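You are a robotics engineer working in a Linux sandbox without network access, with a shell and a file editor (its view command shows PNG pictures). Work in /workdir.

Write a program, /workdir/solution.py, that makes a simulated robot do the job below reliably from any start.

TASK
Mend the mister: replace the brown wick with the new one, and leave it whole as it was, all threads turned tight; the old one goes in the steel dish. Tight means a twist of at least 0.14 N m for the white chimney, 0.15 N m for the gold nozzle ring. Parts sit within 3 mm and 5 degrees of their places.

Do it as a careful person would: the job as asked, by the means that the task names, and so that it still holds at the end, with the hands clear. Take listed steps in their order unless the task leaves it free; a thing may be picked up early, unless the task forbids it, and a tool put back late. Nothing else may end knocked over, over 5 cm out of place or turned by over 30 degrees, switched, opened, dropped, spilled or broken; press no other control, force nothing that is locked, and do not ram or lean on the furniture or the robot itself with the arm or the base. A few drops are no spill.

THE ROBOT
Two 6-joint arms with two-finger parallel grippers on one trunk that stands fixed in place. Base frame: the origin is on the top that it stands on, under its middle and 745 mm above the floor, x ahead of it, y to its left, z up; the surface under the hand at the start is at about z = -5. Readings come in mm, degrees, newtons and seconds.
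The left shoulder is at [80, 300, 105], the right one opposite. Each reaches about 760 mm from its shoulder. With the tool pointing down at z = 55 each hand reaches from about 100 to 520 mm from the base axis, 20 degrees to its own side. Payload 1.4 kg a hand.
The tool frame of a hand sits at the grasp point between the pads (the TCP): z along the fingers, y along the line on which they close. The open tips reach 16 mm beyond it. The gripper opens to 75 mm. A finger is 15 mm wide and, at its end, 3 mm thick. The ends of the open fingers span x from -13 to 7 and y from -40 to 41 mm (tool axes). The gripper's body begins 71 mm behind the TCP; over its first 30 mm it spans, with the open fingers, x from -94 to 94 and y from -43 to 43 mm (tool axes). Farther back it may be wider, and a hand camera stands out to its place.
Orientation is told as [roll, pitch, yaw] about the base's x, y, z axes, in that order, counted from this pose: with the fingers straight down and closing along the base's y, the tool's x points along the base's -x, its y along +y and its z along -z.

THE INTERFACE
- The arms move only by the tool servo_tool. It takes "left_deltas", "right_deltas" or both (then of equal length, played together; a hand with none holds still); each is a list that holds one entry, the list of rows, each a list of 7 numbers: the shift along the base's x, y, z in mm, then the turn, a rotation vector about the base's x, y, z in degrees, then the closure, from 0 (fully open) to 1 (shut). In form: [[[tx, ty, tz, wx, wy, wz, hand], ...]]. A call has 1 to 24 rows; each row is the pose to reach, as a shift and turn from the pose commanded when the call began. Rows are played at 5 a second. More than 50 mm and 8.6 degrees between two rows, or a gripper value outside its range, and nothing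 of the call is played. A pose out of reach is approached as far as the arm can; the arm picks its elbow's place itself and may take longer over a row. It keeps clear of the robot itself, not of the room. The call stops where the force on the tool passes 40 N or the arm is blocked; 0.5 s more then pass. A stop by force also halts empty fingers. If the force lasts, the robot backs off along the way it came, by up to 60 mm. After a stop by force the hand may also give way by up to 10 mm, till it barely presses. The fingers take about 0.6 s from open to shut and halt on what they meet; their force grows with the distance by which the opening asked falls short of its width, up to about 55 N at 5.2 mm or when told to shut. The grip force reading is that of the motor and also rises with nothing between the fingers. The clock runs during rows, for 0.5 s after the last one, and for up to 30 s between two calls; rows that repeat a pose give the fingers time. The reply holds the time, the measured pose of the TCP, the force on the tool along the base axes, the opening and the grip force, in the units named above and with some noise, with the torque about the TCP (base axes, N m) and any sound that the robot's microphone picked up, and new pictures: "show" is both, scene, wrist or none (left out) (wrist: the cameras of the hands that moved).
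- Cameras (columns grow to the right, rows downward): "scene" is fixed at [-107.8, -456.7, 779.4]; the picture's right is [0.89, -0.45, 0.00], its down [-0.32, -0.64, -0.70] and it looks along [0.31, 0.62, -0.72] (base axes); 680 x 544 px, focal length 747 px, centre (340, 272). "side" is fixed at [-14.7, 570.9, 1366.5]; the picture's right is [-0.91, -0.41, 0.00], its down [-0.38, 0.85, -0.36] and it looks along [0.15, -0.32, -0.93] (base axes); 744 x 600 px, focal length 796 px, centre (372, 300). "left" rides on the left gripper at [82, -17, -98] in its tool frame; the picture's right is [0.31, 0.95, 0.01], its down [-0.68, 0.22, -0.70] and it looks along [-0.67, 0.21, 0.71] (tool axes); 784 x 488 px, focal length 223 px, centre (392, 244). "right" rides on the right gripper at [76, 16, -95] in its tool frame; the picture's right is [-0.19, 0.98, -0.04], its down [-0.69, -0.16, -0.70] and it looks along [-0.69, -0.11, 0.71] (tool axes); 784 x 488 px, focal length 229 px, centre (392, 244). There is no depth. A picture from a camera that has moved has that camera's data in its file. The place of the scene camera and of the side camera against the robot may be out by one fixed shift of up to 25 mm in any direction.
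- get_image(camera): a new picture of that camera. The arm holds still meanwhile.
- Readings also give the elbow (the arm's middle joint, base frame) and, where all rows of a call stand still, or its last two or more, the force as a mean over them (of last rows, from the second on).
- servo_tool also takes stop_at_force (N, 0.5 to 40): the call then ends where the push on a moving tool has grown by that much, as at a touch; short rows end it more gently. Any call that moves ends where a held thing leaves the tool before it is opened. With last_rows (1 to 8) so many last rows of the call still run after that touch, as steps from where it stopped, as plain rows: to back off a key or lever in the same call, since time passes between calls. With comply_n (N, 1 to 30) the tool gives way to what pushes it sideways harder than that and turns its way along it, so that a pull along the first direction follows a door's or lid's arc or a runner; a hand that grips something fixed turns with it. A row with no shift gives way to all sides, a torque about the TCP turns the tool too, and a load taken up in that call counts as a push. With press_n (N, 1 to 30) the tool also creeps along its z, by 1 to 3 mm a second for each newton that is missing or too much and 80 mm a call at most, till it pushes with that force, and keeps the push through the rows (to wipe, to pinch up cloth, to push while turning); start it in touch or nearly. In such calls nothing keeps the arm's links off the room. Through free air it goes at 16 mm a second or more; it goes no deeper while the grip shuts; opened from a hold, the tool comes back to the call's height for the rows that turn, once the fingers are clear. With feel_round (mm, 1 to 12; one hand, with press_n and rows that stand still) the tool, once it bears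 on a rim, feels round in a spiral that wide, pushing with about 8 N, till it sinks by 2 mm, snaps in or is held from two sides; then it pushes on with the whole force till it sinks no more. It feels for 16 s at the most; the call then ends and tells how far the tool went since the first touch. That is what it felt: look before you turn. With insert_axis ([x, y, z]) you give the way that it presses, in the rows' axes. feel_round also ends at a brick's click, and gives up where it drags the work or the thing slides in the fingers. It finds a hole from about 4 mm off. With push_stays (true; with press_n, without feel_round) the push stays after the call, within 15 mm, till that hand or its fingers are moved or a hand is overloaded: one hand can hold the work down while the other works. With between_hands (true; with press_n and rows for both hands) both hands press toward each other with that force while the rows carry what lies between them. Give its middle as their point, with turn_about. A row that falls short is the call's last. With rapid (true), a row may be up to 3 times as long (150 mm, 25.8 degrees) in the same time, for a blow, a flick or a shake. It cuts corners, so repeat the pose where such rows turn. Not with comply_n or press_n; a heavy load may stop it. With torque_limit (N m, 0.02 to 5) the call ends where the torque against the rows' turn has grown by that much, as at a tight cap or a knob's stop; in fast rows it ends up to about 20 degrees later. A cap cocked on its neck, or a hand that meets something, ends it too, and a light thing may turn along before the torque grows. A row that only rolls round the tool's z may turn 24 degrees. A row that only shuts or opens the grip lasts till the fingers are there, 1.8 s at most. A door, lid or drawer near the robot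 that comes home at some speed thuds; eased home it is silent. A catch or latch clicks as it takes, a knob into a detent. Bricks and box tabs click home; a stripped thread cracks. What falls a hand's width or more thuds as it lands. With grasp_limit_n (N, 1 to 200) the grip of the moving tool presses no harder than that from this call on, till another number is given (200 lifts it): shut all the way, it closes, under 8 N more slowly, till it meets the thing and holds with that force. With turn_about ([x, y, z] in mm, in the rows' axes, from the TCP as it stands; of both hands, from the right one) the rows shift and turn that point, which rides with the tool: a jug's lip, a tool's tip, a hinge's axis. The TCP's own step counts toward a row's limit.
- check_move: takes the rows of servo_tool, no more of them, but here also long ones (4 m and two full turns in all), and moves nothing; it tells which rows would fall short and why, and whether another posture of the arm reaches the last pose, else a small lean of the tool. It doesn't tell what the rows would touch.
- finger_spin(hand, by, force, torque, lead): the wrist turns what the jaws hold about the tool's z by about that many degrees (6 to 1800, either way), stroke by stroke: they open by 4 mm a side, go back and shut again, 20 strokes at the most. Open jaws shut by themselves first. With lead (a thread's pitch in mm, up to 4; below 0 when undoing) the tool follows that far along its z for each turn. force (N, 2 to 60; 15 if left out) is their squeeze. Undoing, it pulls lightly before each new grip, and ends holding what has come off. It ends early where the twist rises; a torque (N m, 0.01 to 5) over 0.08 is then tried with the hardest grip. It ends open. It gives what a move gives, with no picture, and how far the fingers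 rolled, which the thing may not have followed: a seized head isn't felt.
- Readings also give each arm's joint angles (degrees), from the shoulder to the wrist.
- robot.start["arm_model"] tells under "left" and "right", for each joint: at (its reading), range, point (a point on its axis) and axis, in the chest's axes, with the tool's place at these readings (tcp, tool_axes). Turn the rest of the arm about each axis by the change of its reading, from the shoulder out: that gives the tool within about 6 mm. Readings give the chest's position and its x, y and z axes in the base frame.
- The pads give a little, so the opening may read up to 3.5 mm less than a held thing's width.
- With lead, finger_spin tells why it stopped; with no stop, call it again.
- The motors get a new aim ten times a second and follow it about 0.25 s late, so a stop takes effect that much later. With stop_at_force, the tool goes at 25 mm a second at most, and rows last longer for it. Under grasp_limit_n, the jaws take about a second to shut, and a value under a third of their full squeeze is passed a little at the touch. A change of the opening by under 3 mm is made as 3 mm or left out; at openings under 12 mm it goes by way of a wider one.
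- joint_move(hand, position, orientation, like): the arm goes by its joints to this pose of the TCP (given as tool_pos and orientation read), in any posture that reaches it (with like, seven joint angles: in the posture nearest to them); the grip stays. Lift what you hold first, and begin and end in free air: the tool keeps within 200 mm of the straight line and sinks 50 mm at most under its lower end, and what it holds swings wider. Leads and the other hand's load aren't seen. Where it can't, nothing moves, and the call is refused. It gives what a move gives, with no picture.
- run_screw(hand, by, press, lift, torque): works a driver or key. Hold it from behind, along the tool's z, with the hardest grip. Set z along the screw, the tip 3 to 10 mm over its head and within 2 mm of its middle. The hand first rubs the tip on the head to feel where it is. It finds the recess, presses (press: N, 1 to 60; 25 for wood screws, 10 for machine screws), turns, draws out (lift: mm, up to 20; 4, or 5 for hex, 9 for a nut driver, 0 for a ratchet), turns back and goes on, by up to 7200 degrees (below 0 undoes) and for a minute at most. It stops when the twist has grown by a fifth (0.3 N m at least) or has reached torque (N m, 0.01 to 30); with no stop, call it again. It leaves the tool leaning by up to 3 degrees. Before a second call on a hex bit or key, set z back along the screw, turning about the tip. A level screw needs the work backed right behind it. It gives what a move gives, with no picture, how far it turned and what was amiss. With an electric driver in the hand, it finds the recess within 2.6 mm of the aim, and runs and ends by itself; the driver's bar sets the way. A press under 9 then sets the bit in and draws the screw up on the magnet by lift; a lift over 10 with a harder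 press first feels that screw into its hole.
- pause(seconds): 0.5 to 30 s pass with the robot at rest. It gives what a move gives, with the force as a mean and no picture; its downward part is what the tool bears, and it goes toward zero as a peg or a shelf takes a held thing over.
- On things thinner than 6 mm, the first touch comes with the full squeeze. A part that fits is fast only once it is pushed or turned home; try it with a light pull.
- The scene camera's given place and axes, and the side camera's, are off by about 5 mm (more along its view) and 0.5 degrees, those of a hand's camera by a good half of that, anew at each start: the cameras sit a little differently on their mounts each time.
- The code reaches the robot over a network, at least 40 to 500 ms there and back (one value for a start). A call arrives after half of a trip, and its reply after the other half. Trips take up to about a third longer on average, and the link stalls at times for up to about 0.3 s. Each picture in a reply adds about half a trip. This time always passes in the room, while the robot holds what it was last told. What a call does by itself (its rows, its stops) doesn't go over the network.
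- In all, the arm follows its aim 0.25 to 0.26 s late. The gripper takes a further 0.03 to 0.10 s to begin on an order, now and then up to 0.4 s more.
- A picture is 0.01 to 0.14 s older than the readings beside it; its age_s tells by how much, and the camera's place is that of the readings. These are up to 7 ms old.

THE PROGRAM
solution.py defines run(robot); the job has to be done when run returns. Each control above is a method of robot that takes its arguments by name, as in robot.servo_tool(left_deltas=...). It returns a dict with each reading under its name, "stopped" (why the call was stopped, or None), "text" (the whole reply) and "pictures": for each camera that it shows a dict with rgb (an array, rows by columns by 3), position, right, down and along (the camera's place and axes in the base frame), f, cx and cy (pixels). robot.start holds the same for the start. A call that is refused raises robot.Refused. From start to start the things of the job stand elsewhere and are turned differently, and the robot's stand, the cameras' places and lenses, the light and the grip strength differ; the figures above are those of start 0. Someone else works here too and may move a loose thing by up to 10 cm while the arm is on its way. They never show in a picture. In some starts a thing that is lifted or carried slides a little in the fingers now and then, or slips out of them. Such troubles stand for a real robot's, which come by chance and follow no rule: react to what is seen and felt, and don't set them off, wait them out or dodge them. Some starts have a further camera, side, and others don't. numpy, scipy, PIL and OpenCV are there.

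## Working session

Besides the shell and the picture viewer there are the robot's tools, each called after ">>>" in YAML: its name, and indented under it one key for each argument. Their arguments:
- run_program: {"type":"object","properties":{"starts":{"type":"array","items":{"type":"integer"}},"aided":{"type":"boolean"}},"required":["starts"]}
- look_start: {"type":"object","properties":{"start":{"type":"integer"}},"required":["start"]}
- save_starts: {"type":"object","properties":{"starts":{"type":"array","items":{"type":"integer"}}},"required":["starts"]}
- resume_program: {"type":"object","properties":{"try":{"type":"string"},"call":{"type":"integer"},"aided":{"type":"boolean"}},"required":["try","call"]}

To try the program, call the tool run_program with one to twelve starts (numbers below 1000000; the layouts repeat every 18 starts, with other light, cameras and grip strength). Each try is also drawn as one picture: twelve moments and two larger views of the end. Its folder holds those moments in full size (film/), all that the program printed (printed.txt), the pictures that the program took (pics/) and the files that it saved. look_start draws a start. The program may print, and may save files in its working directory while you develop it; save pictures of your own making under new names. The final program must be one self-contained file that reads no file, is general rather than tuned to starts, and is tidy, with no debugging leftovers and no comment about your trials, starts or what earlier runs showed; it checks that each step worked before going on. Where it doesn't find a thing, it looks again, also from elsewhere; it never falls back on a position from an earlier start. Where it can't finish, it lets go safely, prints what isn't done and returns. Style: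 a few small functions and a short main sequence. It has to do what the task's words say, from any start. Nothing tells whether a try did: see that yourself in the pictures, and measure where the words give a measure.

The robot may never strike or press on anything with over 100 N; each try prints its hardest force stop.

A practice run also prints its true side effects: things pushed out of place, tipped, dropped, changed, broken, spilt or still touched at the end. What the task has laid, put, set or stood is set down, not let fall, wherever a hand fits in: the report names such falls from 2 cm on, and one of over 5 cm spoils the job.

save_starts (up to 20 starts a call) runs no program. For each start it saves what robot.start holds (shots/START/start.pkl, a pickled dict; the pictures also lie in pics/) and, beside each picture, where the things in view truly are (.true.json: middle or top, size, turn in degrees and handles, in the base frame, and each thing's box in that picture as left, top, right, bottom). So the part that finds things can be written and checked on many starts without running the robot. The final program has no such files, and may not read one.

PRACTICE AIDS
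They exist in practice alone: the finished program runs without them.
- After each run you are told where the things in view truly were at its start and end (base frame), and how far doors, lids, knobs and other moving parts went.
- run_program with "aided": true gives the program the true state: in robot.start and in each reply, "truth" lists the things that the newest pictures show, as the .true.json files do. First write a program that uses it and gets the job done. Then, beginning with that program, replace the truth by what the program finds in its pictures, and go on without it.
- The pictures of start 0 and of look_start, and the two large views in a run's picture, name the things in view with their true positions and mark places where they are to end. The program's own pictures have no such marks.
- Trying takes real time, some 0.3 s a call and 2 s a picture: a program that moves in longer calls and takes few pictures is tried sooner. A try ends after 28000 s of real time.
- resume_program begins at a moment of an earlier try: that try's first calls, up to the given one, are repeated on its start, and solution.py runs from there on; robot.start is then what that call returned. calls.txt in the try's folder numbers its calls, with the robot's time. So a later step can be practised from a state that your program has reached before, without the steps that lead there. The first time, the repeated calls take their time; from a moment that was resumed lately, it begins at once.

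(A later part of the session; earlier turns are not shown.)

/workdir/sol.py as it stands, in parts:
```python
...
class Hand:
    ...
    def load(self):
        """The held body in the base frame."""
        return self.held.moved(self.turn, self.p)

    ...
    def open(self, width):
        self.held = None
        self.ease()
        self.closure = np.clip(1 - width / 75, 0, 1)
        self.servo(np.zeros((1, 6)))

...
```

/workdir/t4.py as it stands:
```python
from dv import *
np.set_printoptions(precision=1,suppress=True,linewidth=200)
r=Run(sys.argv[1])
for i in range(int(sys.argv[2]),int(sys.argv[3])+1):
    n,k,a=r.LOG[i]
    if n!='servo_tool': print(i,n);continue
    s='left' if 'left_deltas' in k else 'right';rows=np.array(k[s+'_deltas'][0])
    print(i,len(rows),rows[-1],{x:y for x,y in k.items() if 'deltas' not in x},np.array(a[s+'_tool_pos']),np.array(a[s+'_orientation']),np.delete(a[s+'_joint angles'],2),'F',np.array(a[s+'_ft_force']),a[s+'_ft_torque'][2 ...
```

```bash
cd /workdir && cat runs/032_start75/dbg.txt | tail -40 && python3 t4.py 032_start75 30 43
```

```text
   2     6    find_leaflet 0.78 [424. 164.  -5.] 266 T[431. 157. 131.] t0 y-92.0
   2     6 meet_mister [183.8 173.8  12.1]
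   5    14    fit_offsets 1 0.81 off [-0.1  0.1  1.4  0.1 -0.8  0.1] at [193.3 156.7  30.2] s 1.132 misfit 0.1 T[202. 157.  32.] t0 y-68.0 s 1.133
   8    21    fit_offsets 2 0.81 off [-0.1 -1.2  1.   1.3 -1.  -0.5] at [194.5 158.6  29.4] s 1.156 misfit 0.4 T[202. 157.  32.] t0 y-68.0 s 1.133
  12    34    fit_offsets 3 0.80 off [-0.1 -1.3  1.4  1.  -1.1 -1.3] at [193.6 158.3  33.2] s 1.137 misfit 2.7 T[202. 157.  32.] t0 y-68.0 s 1.133
  15    38    fit_offsets 4 0.86 off [-0.1 -1.4  1.8  0.6 -1.  -1.4] at [194.5 157.8  33. ] s 1.133 misfit 2.8 T[202. 157.  32.] t0 y-68.0 s 1.133
  18    44    fit_offsets 5 0.89 off [-0.1 -1.2  1.4  0.7 -1.2 -1.5] at [195.4 156.4  34.1] s 1.133 misfit 1.9 T[202. 157.  32.] t0 y-68.0 s 1.133
  21    49    fit_offsets 6 0.86 off [-0.1 -0.8  1.1  0.9 -1.4 -1.7] at [195.4 155.9  34.6] s 1.130 misfit 1.7 T[202. 157.  32.] t0 y-68.0 s 1.133
  25    58    find_leaflet 0.96 [424.  152.    0.4] -91 T[431. 157. 131.] t0 y-92.0
  25    58 meet_stand [ 160.5 -184.5   10.4]
  28    64    fit_thing stand r30 0.98 moved 21.1 at [ 146.6 -196.9   49.5] T[ 151. -194.   45.] t0 y158.0
  30    69       ! None | left hand out of reach, approached as far as the arm can: row 18 (row 18: the arm would meet the other arm; short by 3.0 mm and 2.0 degrees)
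  31    69    fit_thing stand r30 0.76 moved 27.8 at [ 141.9 -200.3   44.6] T[ 151. -194.   45.] t0 y158.0
  33    94       ! None | left hand out of reach, approached as far as the arm can: row 1 (row 1: the arm would meet the other arm; short by 4.0 mm and 2.0 degrees)
  35    95       ! None | left hand out of reach, approached as far as the arm can: row 1 (row 1: the arm would meet the other arm; short by 22.0 mm and 6.0 degrees)
  37    96       ! None | left hand out of reach, approached as far as the arm can: row 1 (row 1: the arm would meet the other arm; short by 20.0 mm and 6.0 degrees)
  39    97       ! None | left hand out of reach, approached as far as the arm can: row 1 (row 1: the arm would meet the other arm; short by 19.0 mm and 5.0 degrees)
  39    97 give_up FAILED          ~~~~~~~~~^^^^^^^^^^^^
  File "solution.py", line 1207, in meet_dish
    return any(fit_dish(hand.look_at(place, 80 + 20 * i, 260 + 30 * i, used), hand, place) for i in range(looks))
  File "solution.py", line 1207, in <genexpr>
    return any(fit_dish(hand.look_at(place, 80 + 20 * i, 260 + 30 * i, used), hand, place) for i in range(looks))
                        ~~~~~~~~~~~~^^^^^^^^^^^^^^^^^^^^^^^^^^^^^^^^^^^^^^^^
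  File "solution.py", line 917, in look_at
    self.travel(q[np.argsort(cost)])
    ~~~~~~~~~~~^^^^^^^^^^^^^^^^^^^^^
  File "solution.py", line 888, in travel
    raise NoWay(f"the {self.side} arm does not get through")
<run_path>.NoWay: the left arm does not get through

  41    99       ! None | left hand out of reach, approached as far as the arm can: row 1 (row 1: the arm would meet the other arm; short by 7.0 mm and 0.0 degrees)
  43   104 END
30 20 [ -12.   -67.6    4.2  -53.5   -3.4 -101.9    0. ] {} [ 138.8 -199.3  197.1] [-54.9 -17.8 -59.5] [65.3 48.6 34.6 71.6 37.2  9.2] F [ 0.5 -0.6  1.4] 0.03 75.0 
31 get_image
32 check_move
33 18 [110.1  21.6 158.3  28.8  46.   91.4   0. ] {} [ 137.2 -198.4  209.7] [-55.2 -15.9 -56.8] [65.4 47.4 34.2 71.7 37.9 13.5] F [ 1.6 -4.2  1.2] 0.01 75.0 
34 check_move
35 18 [111.6  18.4 145.3  26.4  42.9  88.5   0. ] {} [ 136.9 -198.1  209.6] [-55.1 -14.9 -56.2] [65.4 47.3 34.5 71.7 38.2 14.5] F [ 2.5 -5.2  1.5] -0.05 75.0 
36 check_move
37 18 [111.9  18.1 145.4  25.8  41.9  88.    0. ] {} [ 136.9 -198.1  209.6] [-55.1 -14.9 -56.2] [65.4 47.3 34.5 71.7 38.2 14.5] F [ 2.8 -4.3  1.4] 0.01 75.0 
38 check_move
39 18 [111.9  18.1 145.4  25.8  41.9  88.    0. ] {} [ 136.9 -198.1  209.6] [-55.1 -14.9 -56.2] [65.4 47.3 34.5 71.7 38.2 14.5] F [ 2.7 -3.8  2. ] -0.04 75.0 
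40 1 [0. 0. 0. 0. 0. 0. 0.] {} [ 136.9 -198.1  209.6] [-55.1 -14.9 -56.2] [65.4 47.3 34.5 71.7 38.2 14.5] F [ 3.  -4.4  1.1] -0.04 75.0 
41 6 [-0.4 -1.6 46.8 -3.5  0.6  2.1  0. ] {} [ 136.9 -198.1  209.6] [-55.1 -14.9 -56.2] [65.4 47.3 34.5 71.7 38.2 14.5] F [ 2.6 -4.4  1.9] -0.02 75.0 
42 check_move
43 23 [175.6 497.1 117.8  35.8 -48.4  77.3   0. ] {} [316.2 297.2 330.3] [  1.2 -41.3   0. ] [  2.1 -14.6  73.1  80.3  92.6   1.5] F [ 0.5 -0.4  0.6] 0.04 75.0 
```

```bash
cd /workdir && wc -l src/*.py && cat src/e_hand.py
```

```text
   87 src/a_head.py
  172 src/b_shapes.py
  246 src/c_vision.py
  159 src/d_arm.py
  267 src/e_hand.py
  406 src/f_find.py
  641 src/g_job.py
 1978 total
# ---------------------------------------------------------------- moving a hand

class Hand:
    """One arm with its gripper and camera. Poses are readings corrected by the joint offsets."""
    FRICTION = np.array([0.03, 0.1, 0.1, 0.5, 0.3, 0.5])  # degrees by which each joint trails

    def __init__(self, robot, side, room):
        self.robot, self.side, self.room = robot, side, room
        self.arm = Arm(robot.start, side)
        self.other = None  # the other hand
        self.home = None  # joint angles of the raised rest pose, once the arm has been there
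        self.offset, self.slack = np.zeros(6), np.zeros(6)
        self.closure = 0.0
        self.balked = 0  # how often in a row it found no way to a part; it then works at closer quarters
        self.held, self.held_width = None, 0.0  # the body in the fingers, in the tool frame
        self.note(robot.start)
        view = View(robot.start["pictures"][side])
        self.camera = (view.eye - self.p) @ self.turn + mount_error(view, self.p, self.turn, self.width)
        self.camera_axes = view.axes @ self.turn
        balls = self.balls(self.q[None])[0]
        room.air.add(balls[:, :3], balls[:, 3] + 10)
        room.add_base(self.arm.base)

    def read(self, name):
        return np.array(self.reply[f"{self.side}_{name}"], float)

    def note(self, reply):
        self.reply = reply
        self.width = self.read("width")
        turn = Rotation.from_euler("xyz", self.read("orientation"), degrees=True).as_matrix() @ DOWN
        seed = self.read("joint angles")[self.arm.used]
        self.motors = self.arm.solve(self.read("tool_pos") + self.arm.shift, turn, self.arm.range + [-5, 5], seed)[0][0]
        self.correct(self.offset)

    def correct(self, offset):
        self.offset, self.q = offset, self.motors + offset
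        self.p, self.turn = self.pose(self.q)
        self.limits = self.arm.range + [2, -2] + offset[:, None]

    def pose(self, q):
        (p,), (turn,), _, _ = self.arm.chain(q[None])
        return p, turn

    def in_tool(self, body):
        return body.moved(self.turn.T, -self.p @ self.turn)

    @property
    def load(self):
        """The held body in the base frame."""
        return self.held.moved(self.turn, self.p)

    def view(self, picture=None):
        view = View(picture or self.robot.get_image(camera=self.side)["pictures"][self.side])
        view.motors = self.motors
        self.place_camera(view)
        hide_hand(view, self.p, self.turn, self.width)
        return view

    def place_camera(self, view):
        p, turn = self.pose(view.motors + self.offset)
        view.eye, view.axes = p + turn @ self.camera, self.camera_axes @ turn.T

    def deltas(self, rows):
        return {f"{self.side}_deltas": [[[*map(float, row), float(self.closure)] for row in rows]]}

    def servo(self, rows, **options):
        self.note(self.robot.servo_tool(**self.deltas(rows), **options))
        stopped = self.reply["stopped"]
        if self.held and (self.width < self.held_width - 4 or "left the tool" in str(stopped)):
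            raise Slipped()
        return stopped

    def ease(self, free=0.0):
        """Take back the push with which the hand bears down."""
        for _ in range(2):
            push = self.read("ft_force")[2] - free
            if push > 5:
                self.play([self.nudged(push / 4.5 * UP)])

    def open(self, width):
        self.held = None
        self.ease()
        self.closure = np.clip(1 - width / 75, 0, 1)
        self.servo(np.zeros((1, 6)))

    def shut(self, squeeze):
        self.closure = 1
        for _ in range(3):
            if not self.servo(np.zeros((2, 6)), grasp_limit_n=squeeze):
                break

    def play(self, path, **options):
        """Run through joint poses, the command leading each joint by its friction. Returns why it stopped."""
        aims, last = [self.motors + self.slack], self.q
        for q in path:
            self.slack, last = np.clip(self.slack + 8 * (q - last), -self.FRICTION, self.FRICTION), q
            aims.append(q - self.offset + self.slack)
        if np.abs(np.diff(aims, axis=0)).max() > 35:
            raise Failed(f"the {self.side} arm would have to swing round")
        steps = self.arm.strides(np.array(aims), 42, 8.2)
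        rows = [row for a, b, n in zip(aims, aims[1:], steps) for row in np.linspace(a, b, 2 + int(n))[1:]]
        p, turn = self.arm.chain(np.array(aims[:1] + rows + aims[-1:]))[:2]
        for i in range(0, len(rows), 24):
            stopped = self.servo(np.c_[p[i + 1:i + 25] - p[i], rotvec(turn[i + 1:i + 25] @ turn[i].T)], **options)
            if stopped:
                self.slack = np.zeros(6)
                return stopped
        self.slack = np.clip(aims[-1] - self.motors, -self.FRICTION, self.FRICTION)

    def move(self, path):
        if self.play(path):
            raise Failed(f"the {self.side} arm was stopped: {self.reply['stopped']}")

    def line(self, p, turn, step=15):
        """Joint poses along the straight way to a tool pose."""
        by = rotvec(turn @ self.turn.T)
        t = np.linspace(0, 1, 2 + int(max(length(p - self.p) / step, length(by) / 5)))[1:, None]
        return self.arm.solve(self.p + t * (p - self.p), rot(t * by) @ self.turn, self.limits, self.q)[0]

    def nudged(self, shift):
        """The joint pose that shifts the tool a little without the wrist, whose joints stick more."""
        _, _, (points,), (axes,) = self.arm.chain(self.q[None])
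        slope = np.radians(np.cross(axes[:3], self.p - points[:3]))
        return self.q + np.r_[np.linalg.solve(slope @ slope.T + 0.01 * np.eye(3), slope @ shift), 0, 0, 0]

    def glide(self, p, turn=None, tolerance=0.8, spot=(0, 0, 15)):
        """Go straight to a pose, and take up what the soft joints leave undone at a spot of the tool."""
        turn = self.turn if turn is None else turn
        for _ in range(6):
            path = self.line(p, turn)
            aim, axes = self.pose(path[-1])
            miss = aim + axes @ spot - self.p - self.turn @ spot
            if length(miss) > 5 or length(rotvec(axes @ self.turn.T) * [1, 1, 0.3]) > 1.2:
                self.move(path)
            elif length(miss) > tolerance:
                self.move([self.nudged(miss)])
            else:
                break

    def balls(self, q):
        """Balls round the arm, the gripper and what it holds."""
        gripper = gripper_balls(self.width, self.camera, self.balked > 0)
        return self.arm.balls(q, np.vstack([gripper, self.held.balls()]) if self.held else gripper)

    def clearance(self, q, skip=(), low=False):
        """The least distance to the room and to the robot itself, for each joint pose.

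        With `low`, the fingers and their load may come down to the table.
        """
        room, balls = self.room, self.balls(q)
        centres, radii = balls[..., :3], balls[..., 3]
        others = np.vstack([self.other.balls(self.other.q[None])[0], [*(self.other.arm.base + 40 * UP), 55]])
        gaps = [(room.distance(centres, skip) - radii)[:, 2:], room.air.depth(centres) - radii + 25,
                (centres[..., 2] - radii - room.floor + 100 * (low & (radii < 22)))[:, 6:],
                (cdist(centres.reshape(-1, 3), others[:, :3]) - others[:, 3]).min(1).reshape(radii.shape) - radii]
        for a, b in ((self.arm.base, centres[:, :1]), (centres[:, :1], centres[:, 5:6])):
            gaps.append((rod_distance(centres, a, b) - radii - 30)[:, LINK_BALLS:])
        return np.concatenate(gaps, 1).min(1)

    def between(self, *corners):
        """Joint poses through the corners, close enough together to be rows; closer with a load."""
        parts = []
        for a, b in zip(corners, corners[1:]):
            rows = self.arm.strides(np.linspace(a, b, 9), 30, 6.5).max()
            parts.append(np.linspace(a, b, 2 + int(rows * (13 if self.held else 8)))[1:])
        return np.vstack(parts)

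    def route(self, goal, margin=30):
        """A short joint path to the goal that keeps clear of things and, with a load, does not tip it much."""
        ends = self.clearance(np.array([self.q, goal]))
        best = (np.inf, None)
        for attempt in range(400):
            corners = np.linspace(self.q, goal, 2 + min(attempt, 1) + attempt % 2 * (attempt > 50))
            noise = RANDOM.normal(size=corners[1:-1].shape) * [12, 12, 15, 20, 12, 20] * RANDOM.uniform(0.2, 2.5)
            corners[1:-1] = np.clip(corners[1:-1] + noise, *self.limits.T)
            path = self.between(*corners)
            if len(path) < best[0]:
                gaps, rows = self.clearance(path), np.arange(len(path))
                least = np.minimum(ends[0] - 3 + 2 * rows, ends[1] - 3 + 2 * rows[::-1])
                cost = len(path) + 0.5 * np.maximum(margin - gaps, 0).sum()
                if self.held:
                    p, turn = self.arm.chain(path)[:2]
                    cost += 20 * length((turn @ self.held.axis)[:, :2]).max() + 3 * (self.room.top.depth(p) < 20).sum()
                if cost < best[0] and np.all(gaps > np.minimum(least, 12)):
                    best = cost, path
            if attempt % 100 == 0 and best[1] is not None and (attempt or gaps.min() > min(*ends - 1, margin)):
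                break
        return best[1]

    def allows(self, path):
        """Whether the robot's guard for its own body lets the arm through some joint poses, with play at the last."""
        p, turn = self.arm.chain(np.vstack([self.q, path, *[path[-1]] * 4]) - self.offset)[:2]
        p[-4:] += 3 * heading(np.arange(0, 360, 90))
        with suppress(self.robot.Refused):
            rows = self.deltas(np.c_[p[1:] - p[0], rotvec(turn[1:] @ turn[0].T)])
            return "robot's body" not in self.robot.check_move(**rows)["text"]

    def first_way(self, goals):
        """The index of the first goal with a free way, if possible one that the guard allows, and that way."""
        barred = []
        for i, goal in enumerate(map(np.atleast_2d, goals[:40])):
            path = self.route(goal[0])
            if path is None:
                if i - len(barred) > 3:
                    break
            elif self.allows(np.vstack([path[::len(path) // 18 + 1], goal])):
                return i, path
            else:
                barred.append((i, path))
        if not barred:
            raise NoWay(f"the {self.side} arm has no free way")
        return barred[0]

    def travel(self, goals):
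        """Go to the first of some goals that can be reached, and return its index.

        A goal is a joint pose, which may be followed by the one that the arm is to take next.
        """
        for _ in range(4):
            i, path = self.first_way(goals)
            self.move(path)
            if length(self.p - self.pose(path[-1])[0]) < 30:
                return i
        raise NoWay(f"the {self.side} arm does not get through")

    def sight(self, q, points, skip):
        """For each joint pose: the share of the points that the camera sees, and the camera's place."""
        p, turn = self.arm.chain(q)[:2]
        eyes, local = p + turn @ self.camera, (points - p[:, None]) @ turn
        x, y, z = np.moveaxis((local - self.camera) @ self.camera_axes.T, -1, 0)
        seen = (np.abs(x) < 1.45 * z) & (np.abs(y) < 0.92 * z)
        gripper = gripper_balls(self.width, self.camera)[:-2]
        for *centre, radius in [*gripper, *(self.held.balls() if self.held else [])]:
            seen &= rod_distance(np.array(centre), self.camera, local) > radius
        for t in np.linspace(0.1, 0.8, 8):
            seen &= self.room.distance(eyes[:, None] + t * (points - eyes[:, None]), skip) > 0
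        return seen.mean(1), eyes

    def look_at(self, target, radius, distance, used, skip=()):
        """A picture of a ball from about that distance, in a posture unlike those in the list `used`."""
        n = 2500
        turn = random_turns(n, 8) @ swing(DOWN @ self.held.axis, UP) @ DOWN if self.held else random_turns(n, 24) @ DOWN
        ray = unit(RANDOM.uniform([-1.1, -0.8, 1], [1.1, 0.1, 1], (n, 3))) @ self.camera_axes
        spot = self.camera + ray * distance * np.exp(RANDOM.exponential(0.4, (n, 1)))
        q = self.arm.solve(target - np.einsum("nij,nj->ni", turn, spot), turn, self.limits)[0]
        gaps = self.clearance(q)
        q, gaps = q[gaps > 15], gaps[gaps > 15]
        seen, eyes = self.sight(q, target + radius * np.vstack([heading(np.arange(0, 360, 60)), UP / 2, 0 * UP]), skip)
        cost = (6 * (1 - seen) + 2 * np.abs(np.log(length(eyes - target) / distance))
                + (unit(eyes - target)[:, 2] - 0.8) ** 2 / 0.08
                + length(q - self.q) / 150 + np.maximum(45 - gaps, 0) / 30 + np.maximum(-25 - q[:, 1], 0) / 12
                + sum(2.5 * np.exp(-(length(q - old) / 70) ** 2) for old in used))
        self.travel(q[np.argsort(cost)])
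        used.append(self.q)
        return self.view()

    def rise(self):
        """Go up to the rest pose, the first time from the start pose."""
        if self.home is None:
            self.move(self.line(np.r_[self.p[:2], max(self.p[2], 170)], self.turn))
            outward = rot(UP * bearing(self.p - self.arm.base)) @ rot([0, -40, 0]) @ DOWN
            self.move(self.line(np.r_[self.p[:2], 325], outward))
            self.home = self.q
        else:
            self.travel([self.home])
```

```bash
cd /workdir && cat t4.py && python3 - <<'E'
import pickle
L=pickle.load(open('runs/032_start75/log.pkl','rb'))
print(type(L), len(L))
for i,e in enumerate(L):
    if 27<=i<=43:
        print(i, type(e), (e[0] if isinstance(e,(list,tuple)) else list(e.keys())))
E
ls runs/032_start75
```

```text
from dv import *
np.set_printoptions(precision=1,suppress=True,linewidth=200)
r=Run(sys.argv[1])
for i in range(int(sys.argv[2]),int(sys.argv[3])+1):
    n,k,a=r.LOG[i]
    if n!='servo_tool': print(i,n);continue
    s='left' if 'left_deltas' in k else 'right';rows=np.array(k[s+'_deltas'][0])
    print(i,len(rows),rows[-1],{x:y for x,y in k.items() if 'deltas' not in x},np.array(a[s+'_tool_pos']),np.array(a[s+'_orientation']),np.delete(a[s+'_joint angles'],2),'F',np.array(a[s+'_ft_force']),a[s+'_ft_torque'][2],a[s+'_width'],(a['stopped'] or '')[:60])
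<class 'tuple'> 2
calls.txt
dbg.txt
film
film.png
log.pkl
pics
printed.txt
snaps.pkl
solution.py
```

```bash
cd /workdir && cat src/g_job.py
```

```text
# ---------------------------------------------------------------- taking and setting down

TIP = np.array([0.0, 0.0, 15.0])  # between the fingertips, in the tool frame


@dataclass(frozen=True)
class Grip:
    """How a part is handled; lengths at scale 1."""
    tips: float  # the height on the standing part to which the fingertips reach down
    lying: float  # the height at which it is taken when it does not stand
    squeeze: float
    tilts: tuple  # leans of the tool against the standing part, the best first
    press: float = 0  # on a thread: the push that keeps the tank from turning along
    proud: float = 0  # on a thread: how far above its seat the part rests before it is turned


GRIPS = {WICK: Grip(64.5, 70, 15, (30, 20, 10, 0, 40)),
         HEAD: Grip(65.5, 74, 25, (0, 15, 30, 45)),
         CHIMNEY: Grip(70, 101, 200, (0, 12, 24), 16, 5),
         COVER: Grip(105, 110, 200, (25, 32, 18, 10)),
         RING: Grip(121.3, 124.5, 200, (0, 15, 30), 12, 2.7)}
GRIPS[OLD_WICK] = GRIPS[WICK]


def grip_width(thing):
    """The width of the top part of a thing where it is taken."""
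    shape = thing.shapes[-1]
    return 2 * thing.scale * shape.radius_at(GRIPS[shape].tips if thing.stands else GRIPS[shape].lying)


def in_fingers(thing, tilt):
    """The top part of a thing as it should lie in the tool frame."""
    shape, axis = thing.shapes[-1], rot([0, tilt, 0]) @ -UP
    if thing.stands:
        return thing.part.placed(GRIPS[shape].tips, TIP + [min(tilt / 6, 5), 0, 0], axis)
    return thing.part.placed(GRIPS[shape].lying, TIP - 0.27 * shape.radius * UP, axis)


def align(held, turn, goal):
    """The tool pose nearest to `turn` that brings a body in the tool frame to the pose of another."""
    turn = swing(turn @ held.axis, goal.axis) @ turn
    return goal.origin - turn @ held.origin, turn


def stances(hand, held, goal, rise, skip):
    """Ways to do so: (cost, tool axes, joint poses `rise` higher and there), the best first."""
    way = bearing(goal.axis)
    turns = (rot(heading(way + 90) * angle(UP, goal.axis)) @ rot(UP * (way + np.arange(0, 360, 10))[:, None])
             @ swing(DOWN @ held.axis, UP) @ DOWN)
    p = goal.origin - turns @ held.origin
    (q, miss), (above, short) = (hand.arm.solve(p + up * UP, turns, hand.limits) for up in (0, rise))
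    gaps = np.minimum(hand.clearance(q, skip, low=True), hand.clearance(above, skip, low=True))
    cost = (np.interp(gaps, (-5, 0, 20, 45), (80, 8.5, 2.5, 0))
            + short / 3 + (q[:, 5] / 70) ** 2 + length(above - hand.q) / 200)
    roll, most = np.abs(turns[:, 2, 1]), 0.45
    if not goal.stands:
        cost, most = cost + 25 * roll, 0.5 * grip_width(goal) / hand.width
    good = (roll < most) & (miss < 0.5) & (short < (20 if COVER in held.shapes else 9)) & (gaps > -5)
    return [(cost[i], turns[i], (above[i], q[i])) for i in np.argsort(cost) if good[i]]


def depth_in(thing):
    """How far the top part of a thing has to rise to be clear of the rest."""
    *rest, shape = thing.shapes
    return thing.scale * (max([s.top for s in rest] + [shape.foot]) - shape.foot)


def headroom(thing):
    """How far it is lifted before it travels."""
    return depth_in(thing) + 14 + 0.3 * thing.shapes[-1].radius


def lift(things, name):
    """The same for a named thing, which may hang on the mister."""
    thing, mister = things[name], things["mister"]
    hangs = thing is not mister and length((thing.middle - mister.origin)[:2]) < thing.shapes[-1].radius + 10
    return headroom(thing) + hangs * (mister.top[2] - thing.lowest)


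def grasps(hand, name, for_mister):
    """Ways to take the top part of a thing: (cost, tool axes, joint poses, part in the tool frame, thing).

    A wick or ring that lies may be taken by either end, which then counts as its top.
    """
    things, ways = hand.room.things, []
    thing, mister, shape = things[name], things["mister"], things[name].shapes[-1]
    skip = [name] + ["stand"] * (name != "mister" and bool(length(thing.middle - things["stand"].foot) < 110))
    ends, rise = [thing], thing.scale * shape.radius + 25
    if thing.stands:
        rise = max(lift(things, name), thing.scale * (shape.top - GRIPS[shape].tips) + 14)
        tilts = (0,) if name == "mister" and GRIPS[shape].press else GRIPS[shape].tilts
    elif thing.axis[2] < -0.5:
        tilts = (145, -145, 155, -155)
    else:
        tilts = (55, -55, 62, -62, 68, -68, 80, -80, 90, -90, 100, -100, 112, -112, 125, -125)
        ends += [thing.pointed(-thing.axis)] * (shape in (WICK, OLD_WICK, RING))
    for (rank, tilt), end in product(enumerate(tilts), ends):
        held = in_fingers(end, tilt)
        if for_mister:
            rank += (stances(hand, held, mister, headroom(mister.plus(shape)), ["mister"]) + [(40,)])[0][0]
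        ways += [(cost + rank, turn, q, held, end) for cost, turn, q in stances(hand, held, end, rise, skip)]
    return sorted(ways, key=lambda way: way[0])


def open_for(hand, thing):
    hand.open(grip_width(thing) + (12 if hand.balked else 26))


def reach_for(hand, name, for_mister=False):
    """Bring the open fingers round the top part of a thing; returns the part as it should lie in them."""
    things = hand.room.things
    open_for(hand, things[name])
    for _ in range(4):
        ways = grasps(hand, name, for_mister)
        _, turn, _, held, things[name] = ways[hand.travel([way[2] for way in ways])]
        moved = fit_thing(hand.view(), hand, name)
        if moved is not None and moved < 15:
            p, turn = align(held, turn, things[name])
            hand.glide(np.r_[p[:2], hand.p[2]], turn, 2)
            hand.glide(p + (4 if things[name].stands else 9) * UP, turn, 2)
            return held
        find_again(hand, name)
    raise Failed(f"the {name} could not be reached")


def clasp(hand, name, held):
    """Centre the fingers on the top part of a thing and shut them; returns whether they hold it."""
    things, turn, grip = hand.room.things, hand.turn, GRIPS[held.shapes[0]]
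    on_side = abs(things[name].axis[2]) < 0.5
    for _ in range(3):
        if fit_thing(hand.view(), hand, name, unsure_top=name == "mister" and grip.press) is None:
            return False
        p, turn = align(held, turn, things[name])
        miss = length((p - hand.p)[:2])
        hand.glide(p + 3 * on_side * UP, turn)
        if miss < 4:
            break
    if on_side:
        lower(hand, p, turn, 1)
    hand.shut(grip.squeeze)
    return -4 < hand.width - grip_width(things[name]) < 2.5


def pull_off(hand, name):
    """Lift the clasped top part clear of the rest of a thing. Returns False if a thread still holds it."""
    hand.ease()
    things, p, turn = hand.room.things, hand.p, hand.turn
    rise, thing = lift(things, name) + 4, things.pop(name)
    part, grip = hand.in_tool(thing.part), GRIPS[thing.shapes[-1]]
    part = part.placed(grip.lying, part.at(grip.lying) * [1, 0, 1], unit(part.axis * [1, 0, 1]))
    hand.held, hand.held_width = part, hand.width
    if thing.rest.shapes:
        things[name] = thing.rest
    if name == "mister" and grip.press:
        hand.glide(p + 10 * UP, turn, 2)
        rest = locate(hand.view(), thing.rest.shifted(4 * UP), (2, 2, 8), 1.5, [hand.load])[1]
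        if rest.origin[2] - thing.origin[2] > 5:
            lower(hand, p, turn, 1)
            things[name] = thing
            return False
        hand.held = hand.held.shifted(grip.proud * part.scale * part.axis)
    hand.move(hand.line(p + rise * UP, turn, 5))
    return True


def take(hand, name, for_mister=False):
    """Grasp and lift the top part of a thing. Returns False if a thread still holds it."""
    for _ in range(3):
        if clasp(hand, name, reach_for(hand, name, for_mister)):
            return pull_off(hand, name)
        let_go(hand)
    raise Failed(f"the fingers did not get hold of the {name}")


def let_go(hand, over=None):
    """Open the fingers and lift them off a body."""
    hand.open(min(hand.width + 24, 75))
    hand.move(hand.line(hand.p + (max(over.top[2] - hand.p[2], 0) + 35 if over else 45) * UP, hand.turn, 10))


def fit_held(hand, view):
    """Update how the held part lies in the fingers."""
    firm = locate(view, hand.load, (1.5, 0.7, 1.5), 1.5, axes=hand.turn)
    slid = locate(view, hand.load, (6, 1, 6), 8, axes=hand.turn)
    share, body = slid if slid[0] > firm[0] + 0.08 else firm
    if share > 0.4:
        hand.held = hand.in_tool(body)


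def lower(hand, p, turn, beyond=8):
    """Go down to a pose and a little beyond, till the hand bears on something. Returns the way left to the pose."""
    start, free, lag = hand.p[2], hand.read("ft_force")[2], 0.0
    for _ in range(60):
        z = hand.p[2]
        step = np.clip(min(z - p[2] - 5, start - z - 8), 2, 10)
        hand.play(hand.line(np.r_[p[:2], z - step], turn, 2.6), stop_at_force=12)
        lag, left = max(0.8 * lag + min(step - z + hand.p[2], 2.5), 0), hand.p[2] - p[2]
        if hand.read("ft_force")[2] - free > (5.5 if left < 3 else 12) or lag > 5 or left < -beyond:
            break
    hand.ease(free)
    return left


def free_spots(hand, radius):
    """Places on the table with room for a part, the best first."""
    room = hand.room
    spots = hand.arm.base + grid(*[np.arange(-450, 451, 15)] * 2, [room.table])
    gaps = np.minimum(np.min([room.distance(spots + z * UP) for z in (10, 80)], 0), room.dish.beyond(spots)) - radius
    inside, reach = room.top.depth(spots), length(spots - hand.arm.base)
    cost = (np.maximum(75 - gaps, 0) + 0.12 * length(spots - room.things["mister"].origin) + 0.2 * np.abs(reach - 270)
            + np.maximum(radius + 50 - inside, 0) + 0.4 * np.maximum(radius + 90 - room.dish.beyond(spots), 0))
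    order = np.argsort(cost)
    return spots[order[((gaps > 12) & (inside > 20 + radius / 3) & (reach < 460))[order]]]


def ways_to_park(hand, held):
    """Ways to stand a part on the table: (cost, tool axes, joint poses, the part there), the best first."""
    shape, ways = held.shapes[0], []
    spots = free_spots(hand, shape.radius * held.scale)
    for rank, spot in enumerate(spots[::1 + min(len(spots) // 40, 4)]):
        if rank >= 40 and len(ways) > 5:
            break
        goal = held.placed(shape.foot, spot, UP)
        ways += [(cost + 0.25 * rank, turn, q, goal) for cost, turn, q in stances(hand, held, goal, 30, [])[:2]]
    return sorted(ways, key=lambda way: way[0])


def park(hand):
    """Stand the held part on the table, leaving room for the cover."""
    things, shape = hand.room.things, hand.held.shapes[0]
    if COVER in things["mister"].shapes:
        things.update({"room": way[3] for way in ways_to_park(hand, in_fingers(things["mister"], 25))[:1]})
    ways = ways_to_park(hand, hand.held)
    things.pop("room", None)
    _, turn, _, goal = ways[hand.travel([way[2] for way in ways])]
    fit_held(hand, hand.view())
    p, turn = align(hand.held, turn, goal)
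    hand.glide(p + 8 * UP, turn, 3)
    lower(hand, p, turn, 14)
    things[shape.name] = part = hand.load.placed(shape.foot, hand.load.foot, UP)
    let_go(hand, part)


def aim(hand, deeper):
    """Hold the part just over its place on the mister. Returns the tool's pose there, or None if the mister is gone.

    `deeper` is how much lower the part is, along the camera's line of sight, than it looks.
    """
    things, shape = hand.room.things, hand.held.shapes[0]
    whole = things["mister"].plus(shape)
    ways = stances(hand, hand.held, whole, headroom(whole), ["mister"])
    turn = ways[hand.travel([way[2] for way in ways])][1]
    for gap in (10, 5):
        view = hand.view()
        fit_held(hand, view)
        if shape is not COVER and fit_thing(view, hand, "mister") is None:
            return None
        p, turn = align(hand.held, turn, things["mister"])
        ray = view.eye - things["mister"].top
        p += deeper * ray / ray[2]
        hand.glide(p + (depth_in(whole) + gap) * UP, turn, spot=hand.held.foot)
    return p, turn


def slide_home(hand, p, turn, depth):
    """Lower the held part into its place; returns whether it went in."""
    shape = hand.held.shapes[0]
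    if shape is not WICK:
        return lower(hand, p + GRIPS[shape].proud * hand.held.scale * UP, turn) < 3.5
    if lower(hand, p + (depth + 3) * UP, turn, 14) > -10:
        return False
    hand.shut(4)  # held lightly, the wick swivels to follow the bore
    lower(hand, p, turn, 0)
    return True


def put_on(hand):
    """Bring the held part to its place on the mister, without letting go."""
    things, shape = hand.room.things, hand.held.shapes[0]
    depth, deeper = depth_in(things["mister"].plus(shape)), 0.0
    if shape is COVER:
        find_again(hand, "mister")
    for attempt in range(7):
        pose = aim(hand, deeper)
        if pose:
            p, turn = pose
            if slide_home(hand, p, turn, depth):
                things["mister"], hand.held = things["mister"].plus(shape), None
                return
            early = hand.p[2] - p[2] - depth
            deeper += early * (abs(early) < 7)
            hand.move(hand.line(p + (depth + 20) * UP, turn, 5))
        if attempt % 2 or not pose:
            find_again(hand, "mister")
    raise Failed(f"the {shape.name} does not go on")


def ways_to_lay(hand, places, level, inside):
    """Tool poses that hold the load about on its side, just above a level, the best first.

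    `inside` tells for the load's two ends how well they lie within bounds.
    """
    held, n = hand.held, len(places)
    turns, spare = random_turns(n, 38) @ DOWN, np.maximum(RANDOM.normal(0, 12, n), 0)
    halves, steep = turns @ (held.top - held.middle), np.abs(turns @ held.axis)[:, 2]
    fall = np.abs(halves[:, 2]) + spare
    middles = np.c_[places[:, :2], level + held.shapes[0].radius * held.scale * np.sqrt(1 - steep ** 2) + fall]
    p, within = middles - turns @ held.middle, inside(middles + halves, middles - halves)
    p, turns, fall, steep, within = (x[(within > 14) & (fall < 40)] for x in (p, turns, fall, steep, within))
    (q, miss), (above, short) = (hand.arm.solve(p + up * UP, turns, hand.limits) for up in (0, 45))
    gaps = np.minimum(hand.clearance(q, low=True), hand.clearance(above))
    fingers = (hand.arm.balls(q, gripper_balls(hand.width, hand.camera)[:8])[:, -8:] @ [0, 0, 1, -1]).min(1) - level
    cost = (np.maximum(fall, 11) + 40 * np.maximum(steep - 0.35, 0) + 0.8 * np.maximum(18 - gaps, 0)
            + 0.3 * np.maximum(30 - within, 0) + short + np.maximum(6 - fingers, 0))
    good = (miss < 0.5) & (gaps > 3) & (fingers > 0)
    return [(p[i], turns[i], (above[i], q[i])) for i in np.argsort(cost) if good[i]]


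def lay(hand, p, turn):
    hand.glide(p + 10 * UP, turn, 3)
    lower(hand, p, turn, 4)
    hand.open(hand.width + 10)
    hand.move(hand.line(hand.p + 60 * UP, hand.turn, 8))


def lay_in_dish(hand):
    room = hand.room
    if not meet_dish(hand, room.dish.centre, 6):
        raise Failed("the dish is not to be seen")
    fit_held(hand, hand.view())
    for _ in range(3):
        dish = room.dish
        ways = ways_to_lay(hand, dish.centre + RANDOM.normal(0, 18, (6000, 3)), room.table + DISH_FLOOR,
                           lambda top, foot: -np.maximum(dish.beyond(top), dish.beyond(foot)))
        p, turn, _ = ways[hand.travel([way[2] for way in ways])]
        fit_dish(hand.view(), hand, dish.centre)
        if length(room.dish.centre - dish.centre) < 14:
            break
    lay(hand, p + room.dish.centre - dish.centre, turn)


def lies_handy(hand, part):
    """Whether a part, once it has come down on its side, can be taken so that it can be stood up."""
    part = part.pointed(leaning(100, bearing(part.axis)))
    part = part.shifted((hand.room.table - part.lowest) * UP)
    return any(cost < 10 for tilt in (55, -55) for cost, *_ in stances(hand, in_fingers(part, tilt), part, 45, []))


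def lay_handy(hand):
    """Lay the held part on its side, its top towards the arm, for a better grip."""
    spots = np.resize(free_spots(hand, 30)[:300], (12000, 3))
    ways = ways_to_lay(hand, spots, hand.room.table,
                       lambda top, foot: 60 * (unit(top - foot) * unit(hand.arm.base - foot)).sum(1))
    ways = [*islice((way for way in ways[:300] if lies_handy(hand, hand.held.moved(way[1], way[0]))), 4), *ways]
    p, turn, _ = ways[hand.travel([way[2] for way in ways])]
    part = hand.load
    lay(hand, p, turn)
    find_loose(hand, part.shapes[0], part.middle)


def set_down(hand):
    """Stand the held part on the table or, if it is a wick or held unsuitably for that, lay it there."""
    if hand.held.shapes[0] not in (WICK, OLD_WICK):
        with suppress(NoWay):
            return park(hand)
    lay_handy(hand)


# ---------------------------------------------------------------- threads

def stroke_range(hand):
    """The tool's axes at the clockwise end of the widest free turn about the mister, and that turn's size."""
    mister = hand.room.things["mister"]
    turns = rot(UP * (bearing(mister.origin - hand.arm.base) + np.arange(-110, 111, 5))[:, None]) @ DOWN
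    q, miss = hand.arm.solve(mister.origin - turns @ in_fingers(mister, 0).origin, turns, hand.limits)
    gaps = hand.clearance(q, ["mister"]) * (miss < 0.5) * (np.abs(q[:, 5]) < 108)
    for margin in (18, 28, 40, 10):
        runs = [(min(np.argmin(np.r_[gaps[i:], 0] > margin) - 1, 35), i) for i in range(len(gaps))]
        steps, first = max(runs, key=lambda run: (run[0], -abs(run[1] + run[0] / 2 - 22)))
        if steps >= 8 and (gaps[first:first + steps + 1].min() > 40 or hand.allows(q[first:first + steps + 1:2])):
            return turns[first], 5 * steps
    raise Failed("there is no room to turn the hand")


def spin(hand, by, step=7.5, **options):
    """Turn the tool about the vertical through its fingertips."""
    angles = np.linspace(0, by, 2 + int(abs(by) / step))[1:, None]
    turns, roll = rot(UP * angles) @ hand.turn, hand.arm.chain(hand.q[None])[3][0, 5, 2] * np.eye(6)[5]
    path = hand.arm.solve(hand.p + hand.turn @ TIP - turns @ TIP, turns, hand.limits, hand.q + angles * roll)[0]
    return hand.play(path, **options)


def regrip(hand, clockwise):
    """Clasp the mister's top part anew, at the start of a stroke, and bear down. Returns the stroke's size."""
    things = hand.room.things
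    held = in_fingers(things["mister"], 0)
    for _ in range(3):
        open_for(hand, things["mister"])
        turn, size = stroke_range(hand)
        p, turn = align(held, rot(UP * size * clockwise) @ turn, things["mister"])
        if length(hand.p - p) > 15 or angle(hand.turn[:, 2], -UP) > 6:
            let_go(hand, things["mister"])
            reach_for(hand, "mister")
            continue
        hand.move(hand.line(p + 2 * UP, hand.turn))
        now, then = ((bearing(-axes[:, 0]) - bearing(p - hand.arm.base) + 180) % 360 for axes in (hand.turn, turn))
        spin(hand, then - now)
        hand.glide(p, turn, 2)
        if clasp(hand, "mister", held):
            hand.servo(np.zeros((3, 6)), press_n=GRIPS[held.shapes[0]].press)
            return size
        let_go(hand, things["mister"])
        reach_for(hand, "mister")
    raise Failed(f"the fingers did not get hold of the {held.shapes[0].name}")


def unscrew(hand):
    """Undo the mister's top part and lift it off."""
    shape, turned = reach_for(hand, "mister").shapes[0], 0
    while turned < 2200:
        size = regrip(hand, False)
        jammed = spin(hand, size, press_n=GRIPS[shape].press, **({"torque_limit": 0.3} if turned > 100 else {}))
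        turned += size
        if (jammed or turned > 950) and pull_off(hand, "mister"):
            return
    raise Failed(f"the {shape.name} does not come off")


def tighten(hand, size, press):
    """Turn on in small steps while the twist rises; returns whether it is tight, and the twist as read."""
    twists = [0.0]
    while size > 0 and (len(twists) < 10 or twists[-1] > 0.15):
        step = 2.5 if twists[-1] > 0.18 or len(twists) == 1 else 5
        spin(hand, -step, press_n=press)
        twists.append(hand.read("ft_torque")[2])
        if twists[-1] > 0.45 or min(twists[-2:]) > 0.31:
            return True, twists[-1]
        size -= step
    return False, twists[-1]


def screw_down(hand):
    """Turn the mister's top part till it is tight, and let go. Returns False if it got tight too soon: it is cocked."""
    shape = hand.room.things["mister"].shapes[-1]
    press, snug, tight, turned = GRIPS[shape].press, False, False, 0
    hand.room.loose.discard(shape)
    for _ in range(40):
        size = regrip(hand, True)
        before = hand.turn
        if snug:
            tight, twist = tighten(hand, size, press + 4)
            snug = twist > 0.15
        else:
            snug = spin(hand, -size, 7.5 if turned < 300 else 4, press_n=press, torque_limit=0.14)
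        turned += length(rotvec(hand.turn @ before.T))
        if tight:
            let_go(hand, hand.room.things["mister"])
            return turned > 400
        if turned > 2200:
            break
    raise Failed(f"the {shape.name} does not get tight")


# ---------------------------------------------------------------- checks and mishaps

def sits(view, mister, slack=3.5):
    """Whether the mister's top part shows within some millimetres of its place."""
    rest = locate(view, mister.rest, (3, 3, 2), 1, [mister.part])[1]
    seat = rest.plus(mister.shapes[-1]).part
    share, part = locate(view, seat, (2, 2, slack), 2.5, [rest])
    return share > FOUND and length(part.middle - seat.middle) < slack and angle(part.axis, UP) < 5


def seen_in_place(hand):
    mister, used = hand.room.things["mister"], []
    return any(sits(hand.look_at(mister.part.middle, 60, 170, used, ["mister"]), mister) for _ in range(3))


def find_dropped(hand):
    """Find a part that slipped: back in its seat, or loose."""
    things, lost, shape, used = hand.room.things, hand.load, hand.held.shapes[0], []
    let_go(hand)
    for _ in range(2 if length((things["mister"].origin - lost.middle)[:2]) < 70 + shape.radius else 0):
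        bare, things["mister"] = things["mister"], things["mister"].plus(shape)
        view = hand.look_at(bare.top, 60, 190, used, ["mister"])
        fit_thing(view, hand, "mister", 30)
        if sits(view, things["mister"], 4 + 1.3 * GRIPS[shape].proud):
            hand.room.loose.add(shape)
            return
        things["mister"] = bare
        fit_thing(view, hand, "mister", 30)
    if shape is WICK and length((things["stand"].origin - lost.middle)[:2]) < 30:
        things["stand"] = things["stand"].plus(WICK)
        find_again(hand, "stand")
    else:
        find_loose(hand, shape, lost.middle)


def wick_in_dish(hand):
    room, used = hand.room, []
    for _ in range(3):
        view = hand.look_at(room.dish.centre, 70, 200, used)
        if any(room.dish.beyond(spot) < -5 for _, spot in warm_spots(view, room.table + 10, 9)):
            return True
    return False


def hand_for(hand, *places):
    """The hand to work at some places: this one, unless the other reaches them much better."""
    def strain(h):
        flat = np.multiply(places, [1, 1, 0])
        behind_trunk = np.maximum(85 - rod_distance(0 * UP, h.arm.base, flat), 0)
        return max(length(flat - h.arm.base) + 5 * behind_trunk) + 400 * h.balked

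    if strain(hand) < max(strain(hand.other) + 60, 520):
        return hand
    hand.rise()
    return call_in(hand.other)


def call_in(hand):
    """Raise the second hand and bring its frame into line with the first's."""
    things = hand.room.things
    if hand.home is None:
        hand.rise()
        known = things["mister"]
        if not calibrate(hand, (25, 25, 6, 0.004)):
            raise Failed(f"the {hand.side} hand does not see the mister")
        if length(known.origin - things["mister"].origin) < 35:
            hand.arm.shift, things["mister"] = known.origin - things["mister"].origin, known
            hand.correct(hand.offset)
    return hand


@contextmanager
def working(hand, *places):
    """Lends the hand that suits the places. What it cannot deliver is set down, what slips is found again."""
    worker = hand_for(hand, *places)
    try:
        try:
            yield worker
        except NoWay:
            hand.room.air.extent += 15  # the next attempt may venture a little farther
            if not worker.held:
                raise
            set_down(worker)
        hand.balked = hand.other.balked = 0
    except NoWay:
        if worker.held:
            raise
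        worker.balked += 1
    except Slipped:
        find_dropped(worker)
    if worker is not hand:
        worker.rise()


# ---------------------------------------------------------------- the job

def take_off(hand, shape):
    """Take the mister's top part off and stand it on the table."""
    things = hand.room.things
    for _ in range(6):
        name = shape.name if shape.name in things else "mister"
        with working(hand, things[name].middle) as worker:
            screwed = name == "mister" and GRIPS[shape].press and shape not in hand.room.loose
            if screwed or not take(worker, name):
                unscrew(worker)
            set_down(worker)
        part = things.get(shape.name)
        if part and things["mister"].local(part.middle)[0] > TANK.radius + shape.radius + 6:
            return
    raise Failed(f"the {shape.name} could not be taken off")


def discard(hand, wick):
    """Take the wick out and lay it in the dish."""
    room, things = hand.room, hand.room.things
    for _ in range(6):
        name = wick.name if wick.name in things else "mister"
        with working(hand, things[name].middle, room.dish.centre) as worker:
            take(worker, name)
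            lay_in_dish(worker)
            if not wick_in_dish(worker):
                find_loose(worker, wick, room.dish.centre)
        if wick.name in things and room.dish.beyond(things[wick.name].middle) < 0:
            del things[wick.name]
        if wick.name not in things and wick not in things["mister"].shapes:
            return
    raise Failed(f"the {wick.name} did not get into the dish")


def put_back(hand, shape):
    """Put a part on the mister, screw it down if it has a thread, and see that it sits."""
    things, threaded = hand.room.things, GRIPS[shape].press > 0
    for _ in range(8):
        if shape not in things["mister"].shapes:
            name = shape.name if shape.name in things else "stand"
            with working(hand, things[name].middle, things["mister"].origin) as worker:
                take(worker, name, True)
                put_on(worker)
                if not threaded or worker is not hand:
                    let_go(worker, things["mister"])
        if shape in things["mister"].shapes:
            if (not threaded or screw_down(hand)) and seen_in_place(hand):
                return
            take_off(hand, shape)
    raise Failed(f"the {shape.name} does not sit")


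def give_up(hands):
    """Set down what is held and lift the hands clear, as far as that is possible."""
    for hand in hands:
        if hand.held:
            with suppress(Exception):
                set_down(hand)
        if hand.home is not None:
            with suppress(Exception):
                let_go(hand)
                hand.rise()


JOB = ((take_off, RING), (take_off, COVER), (take_off, CHIMNEY), (take_off, HEAD), (discard, OLD_WICK),
       (put_back, WICK), (put_back, HEAD), (put_back, CHIMNEY), (put_back, COVER), (put_back, RING))
WORDS = {take_off: "take off the {}", discard: "lay the {} in the dish", put_back: "fit the {}"}


def run(robot):
    room, to_do = Room(), list(JOB)
    left, right = hands = [Hand(robot, side, room) for side in ("left", "right")]
    left.other, right.other = right, left
    try:
        hand = explore(robot, hands)
        for step, shape in JOB:
            step(hand, shape)
            to_do.pop(0)
        hand.rise()
    except Exception as trouble:
        undone = [WORDS[step].format(shape.name) for step, shape in to_do] or ["lift the hand clear"]
        print(f"Stopped: {trouble}. Not done: {', '.join(undone)}.")
        give_up(hands)
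```

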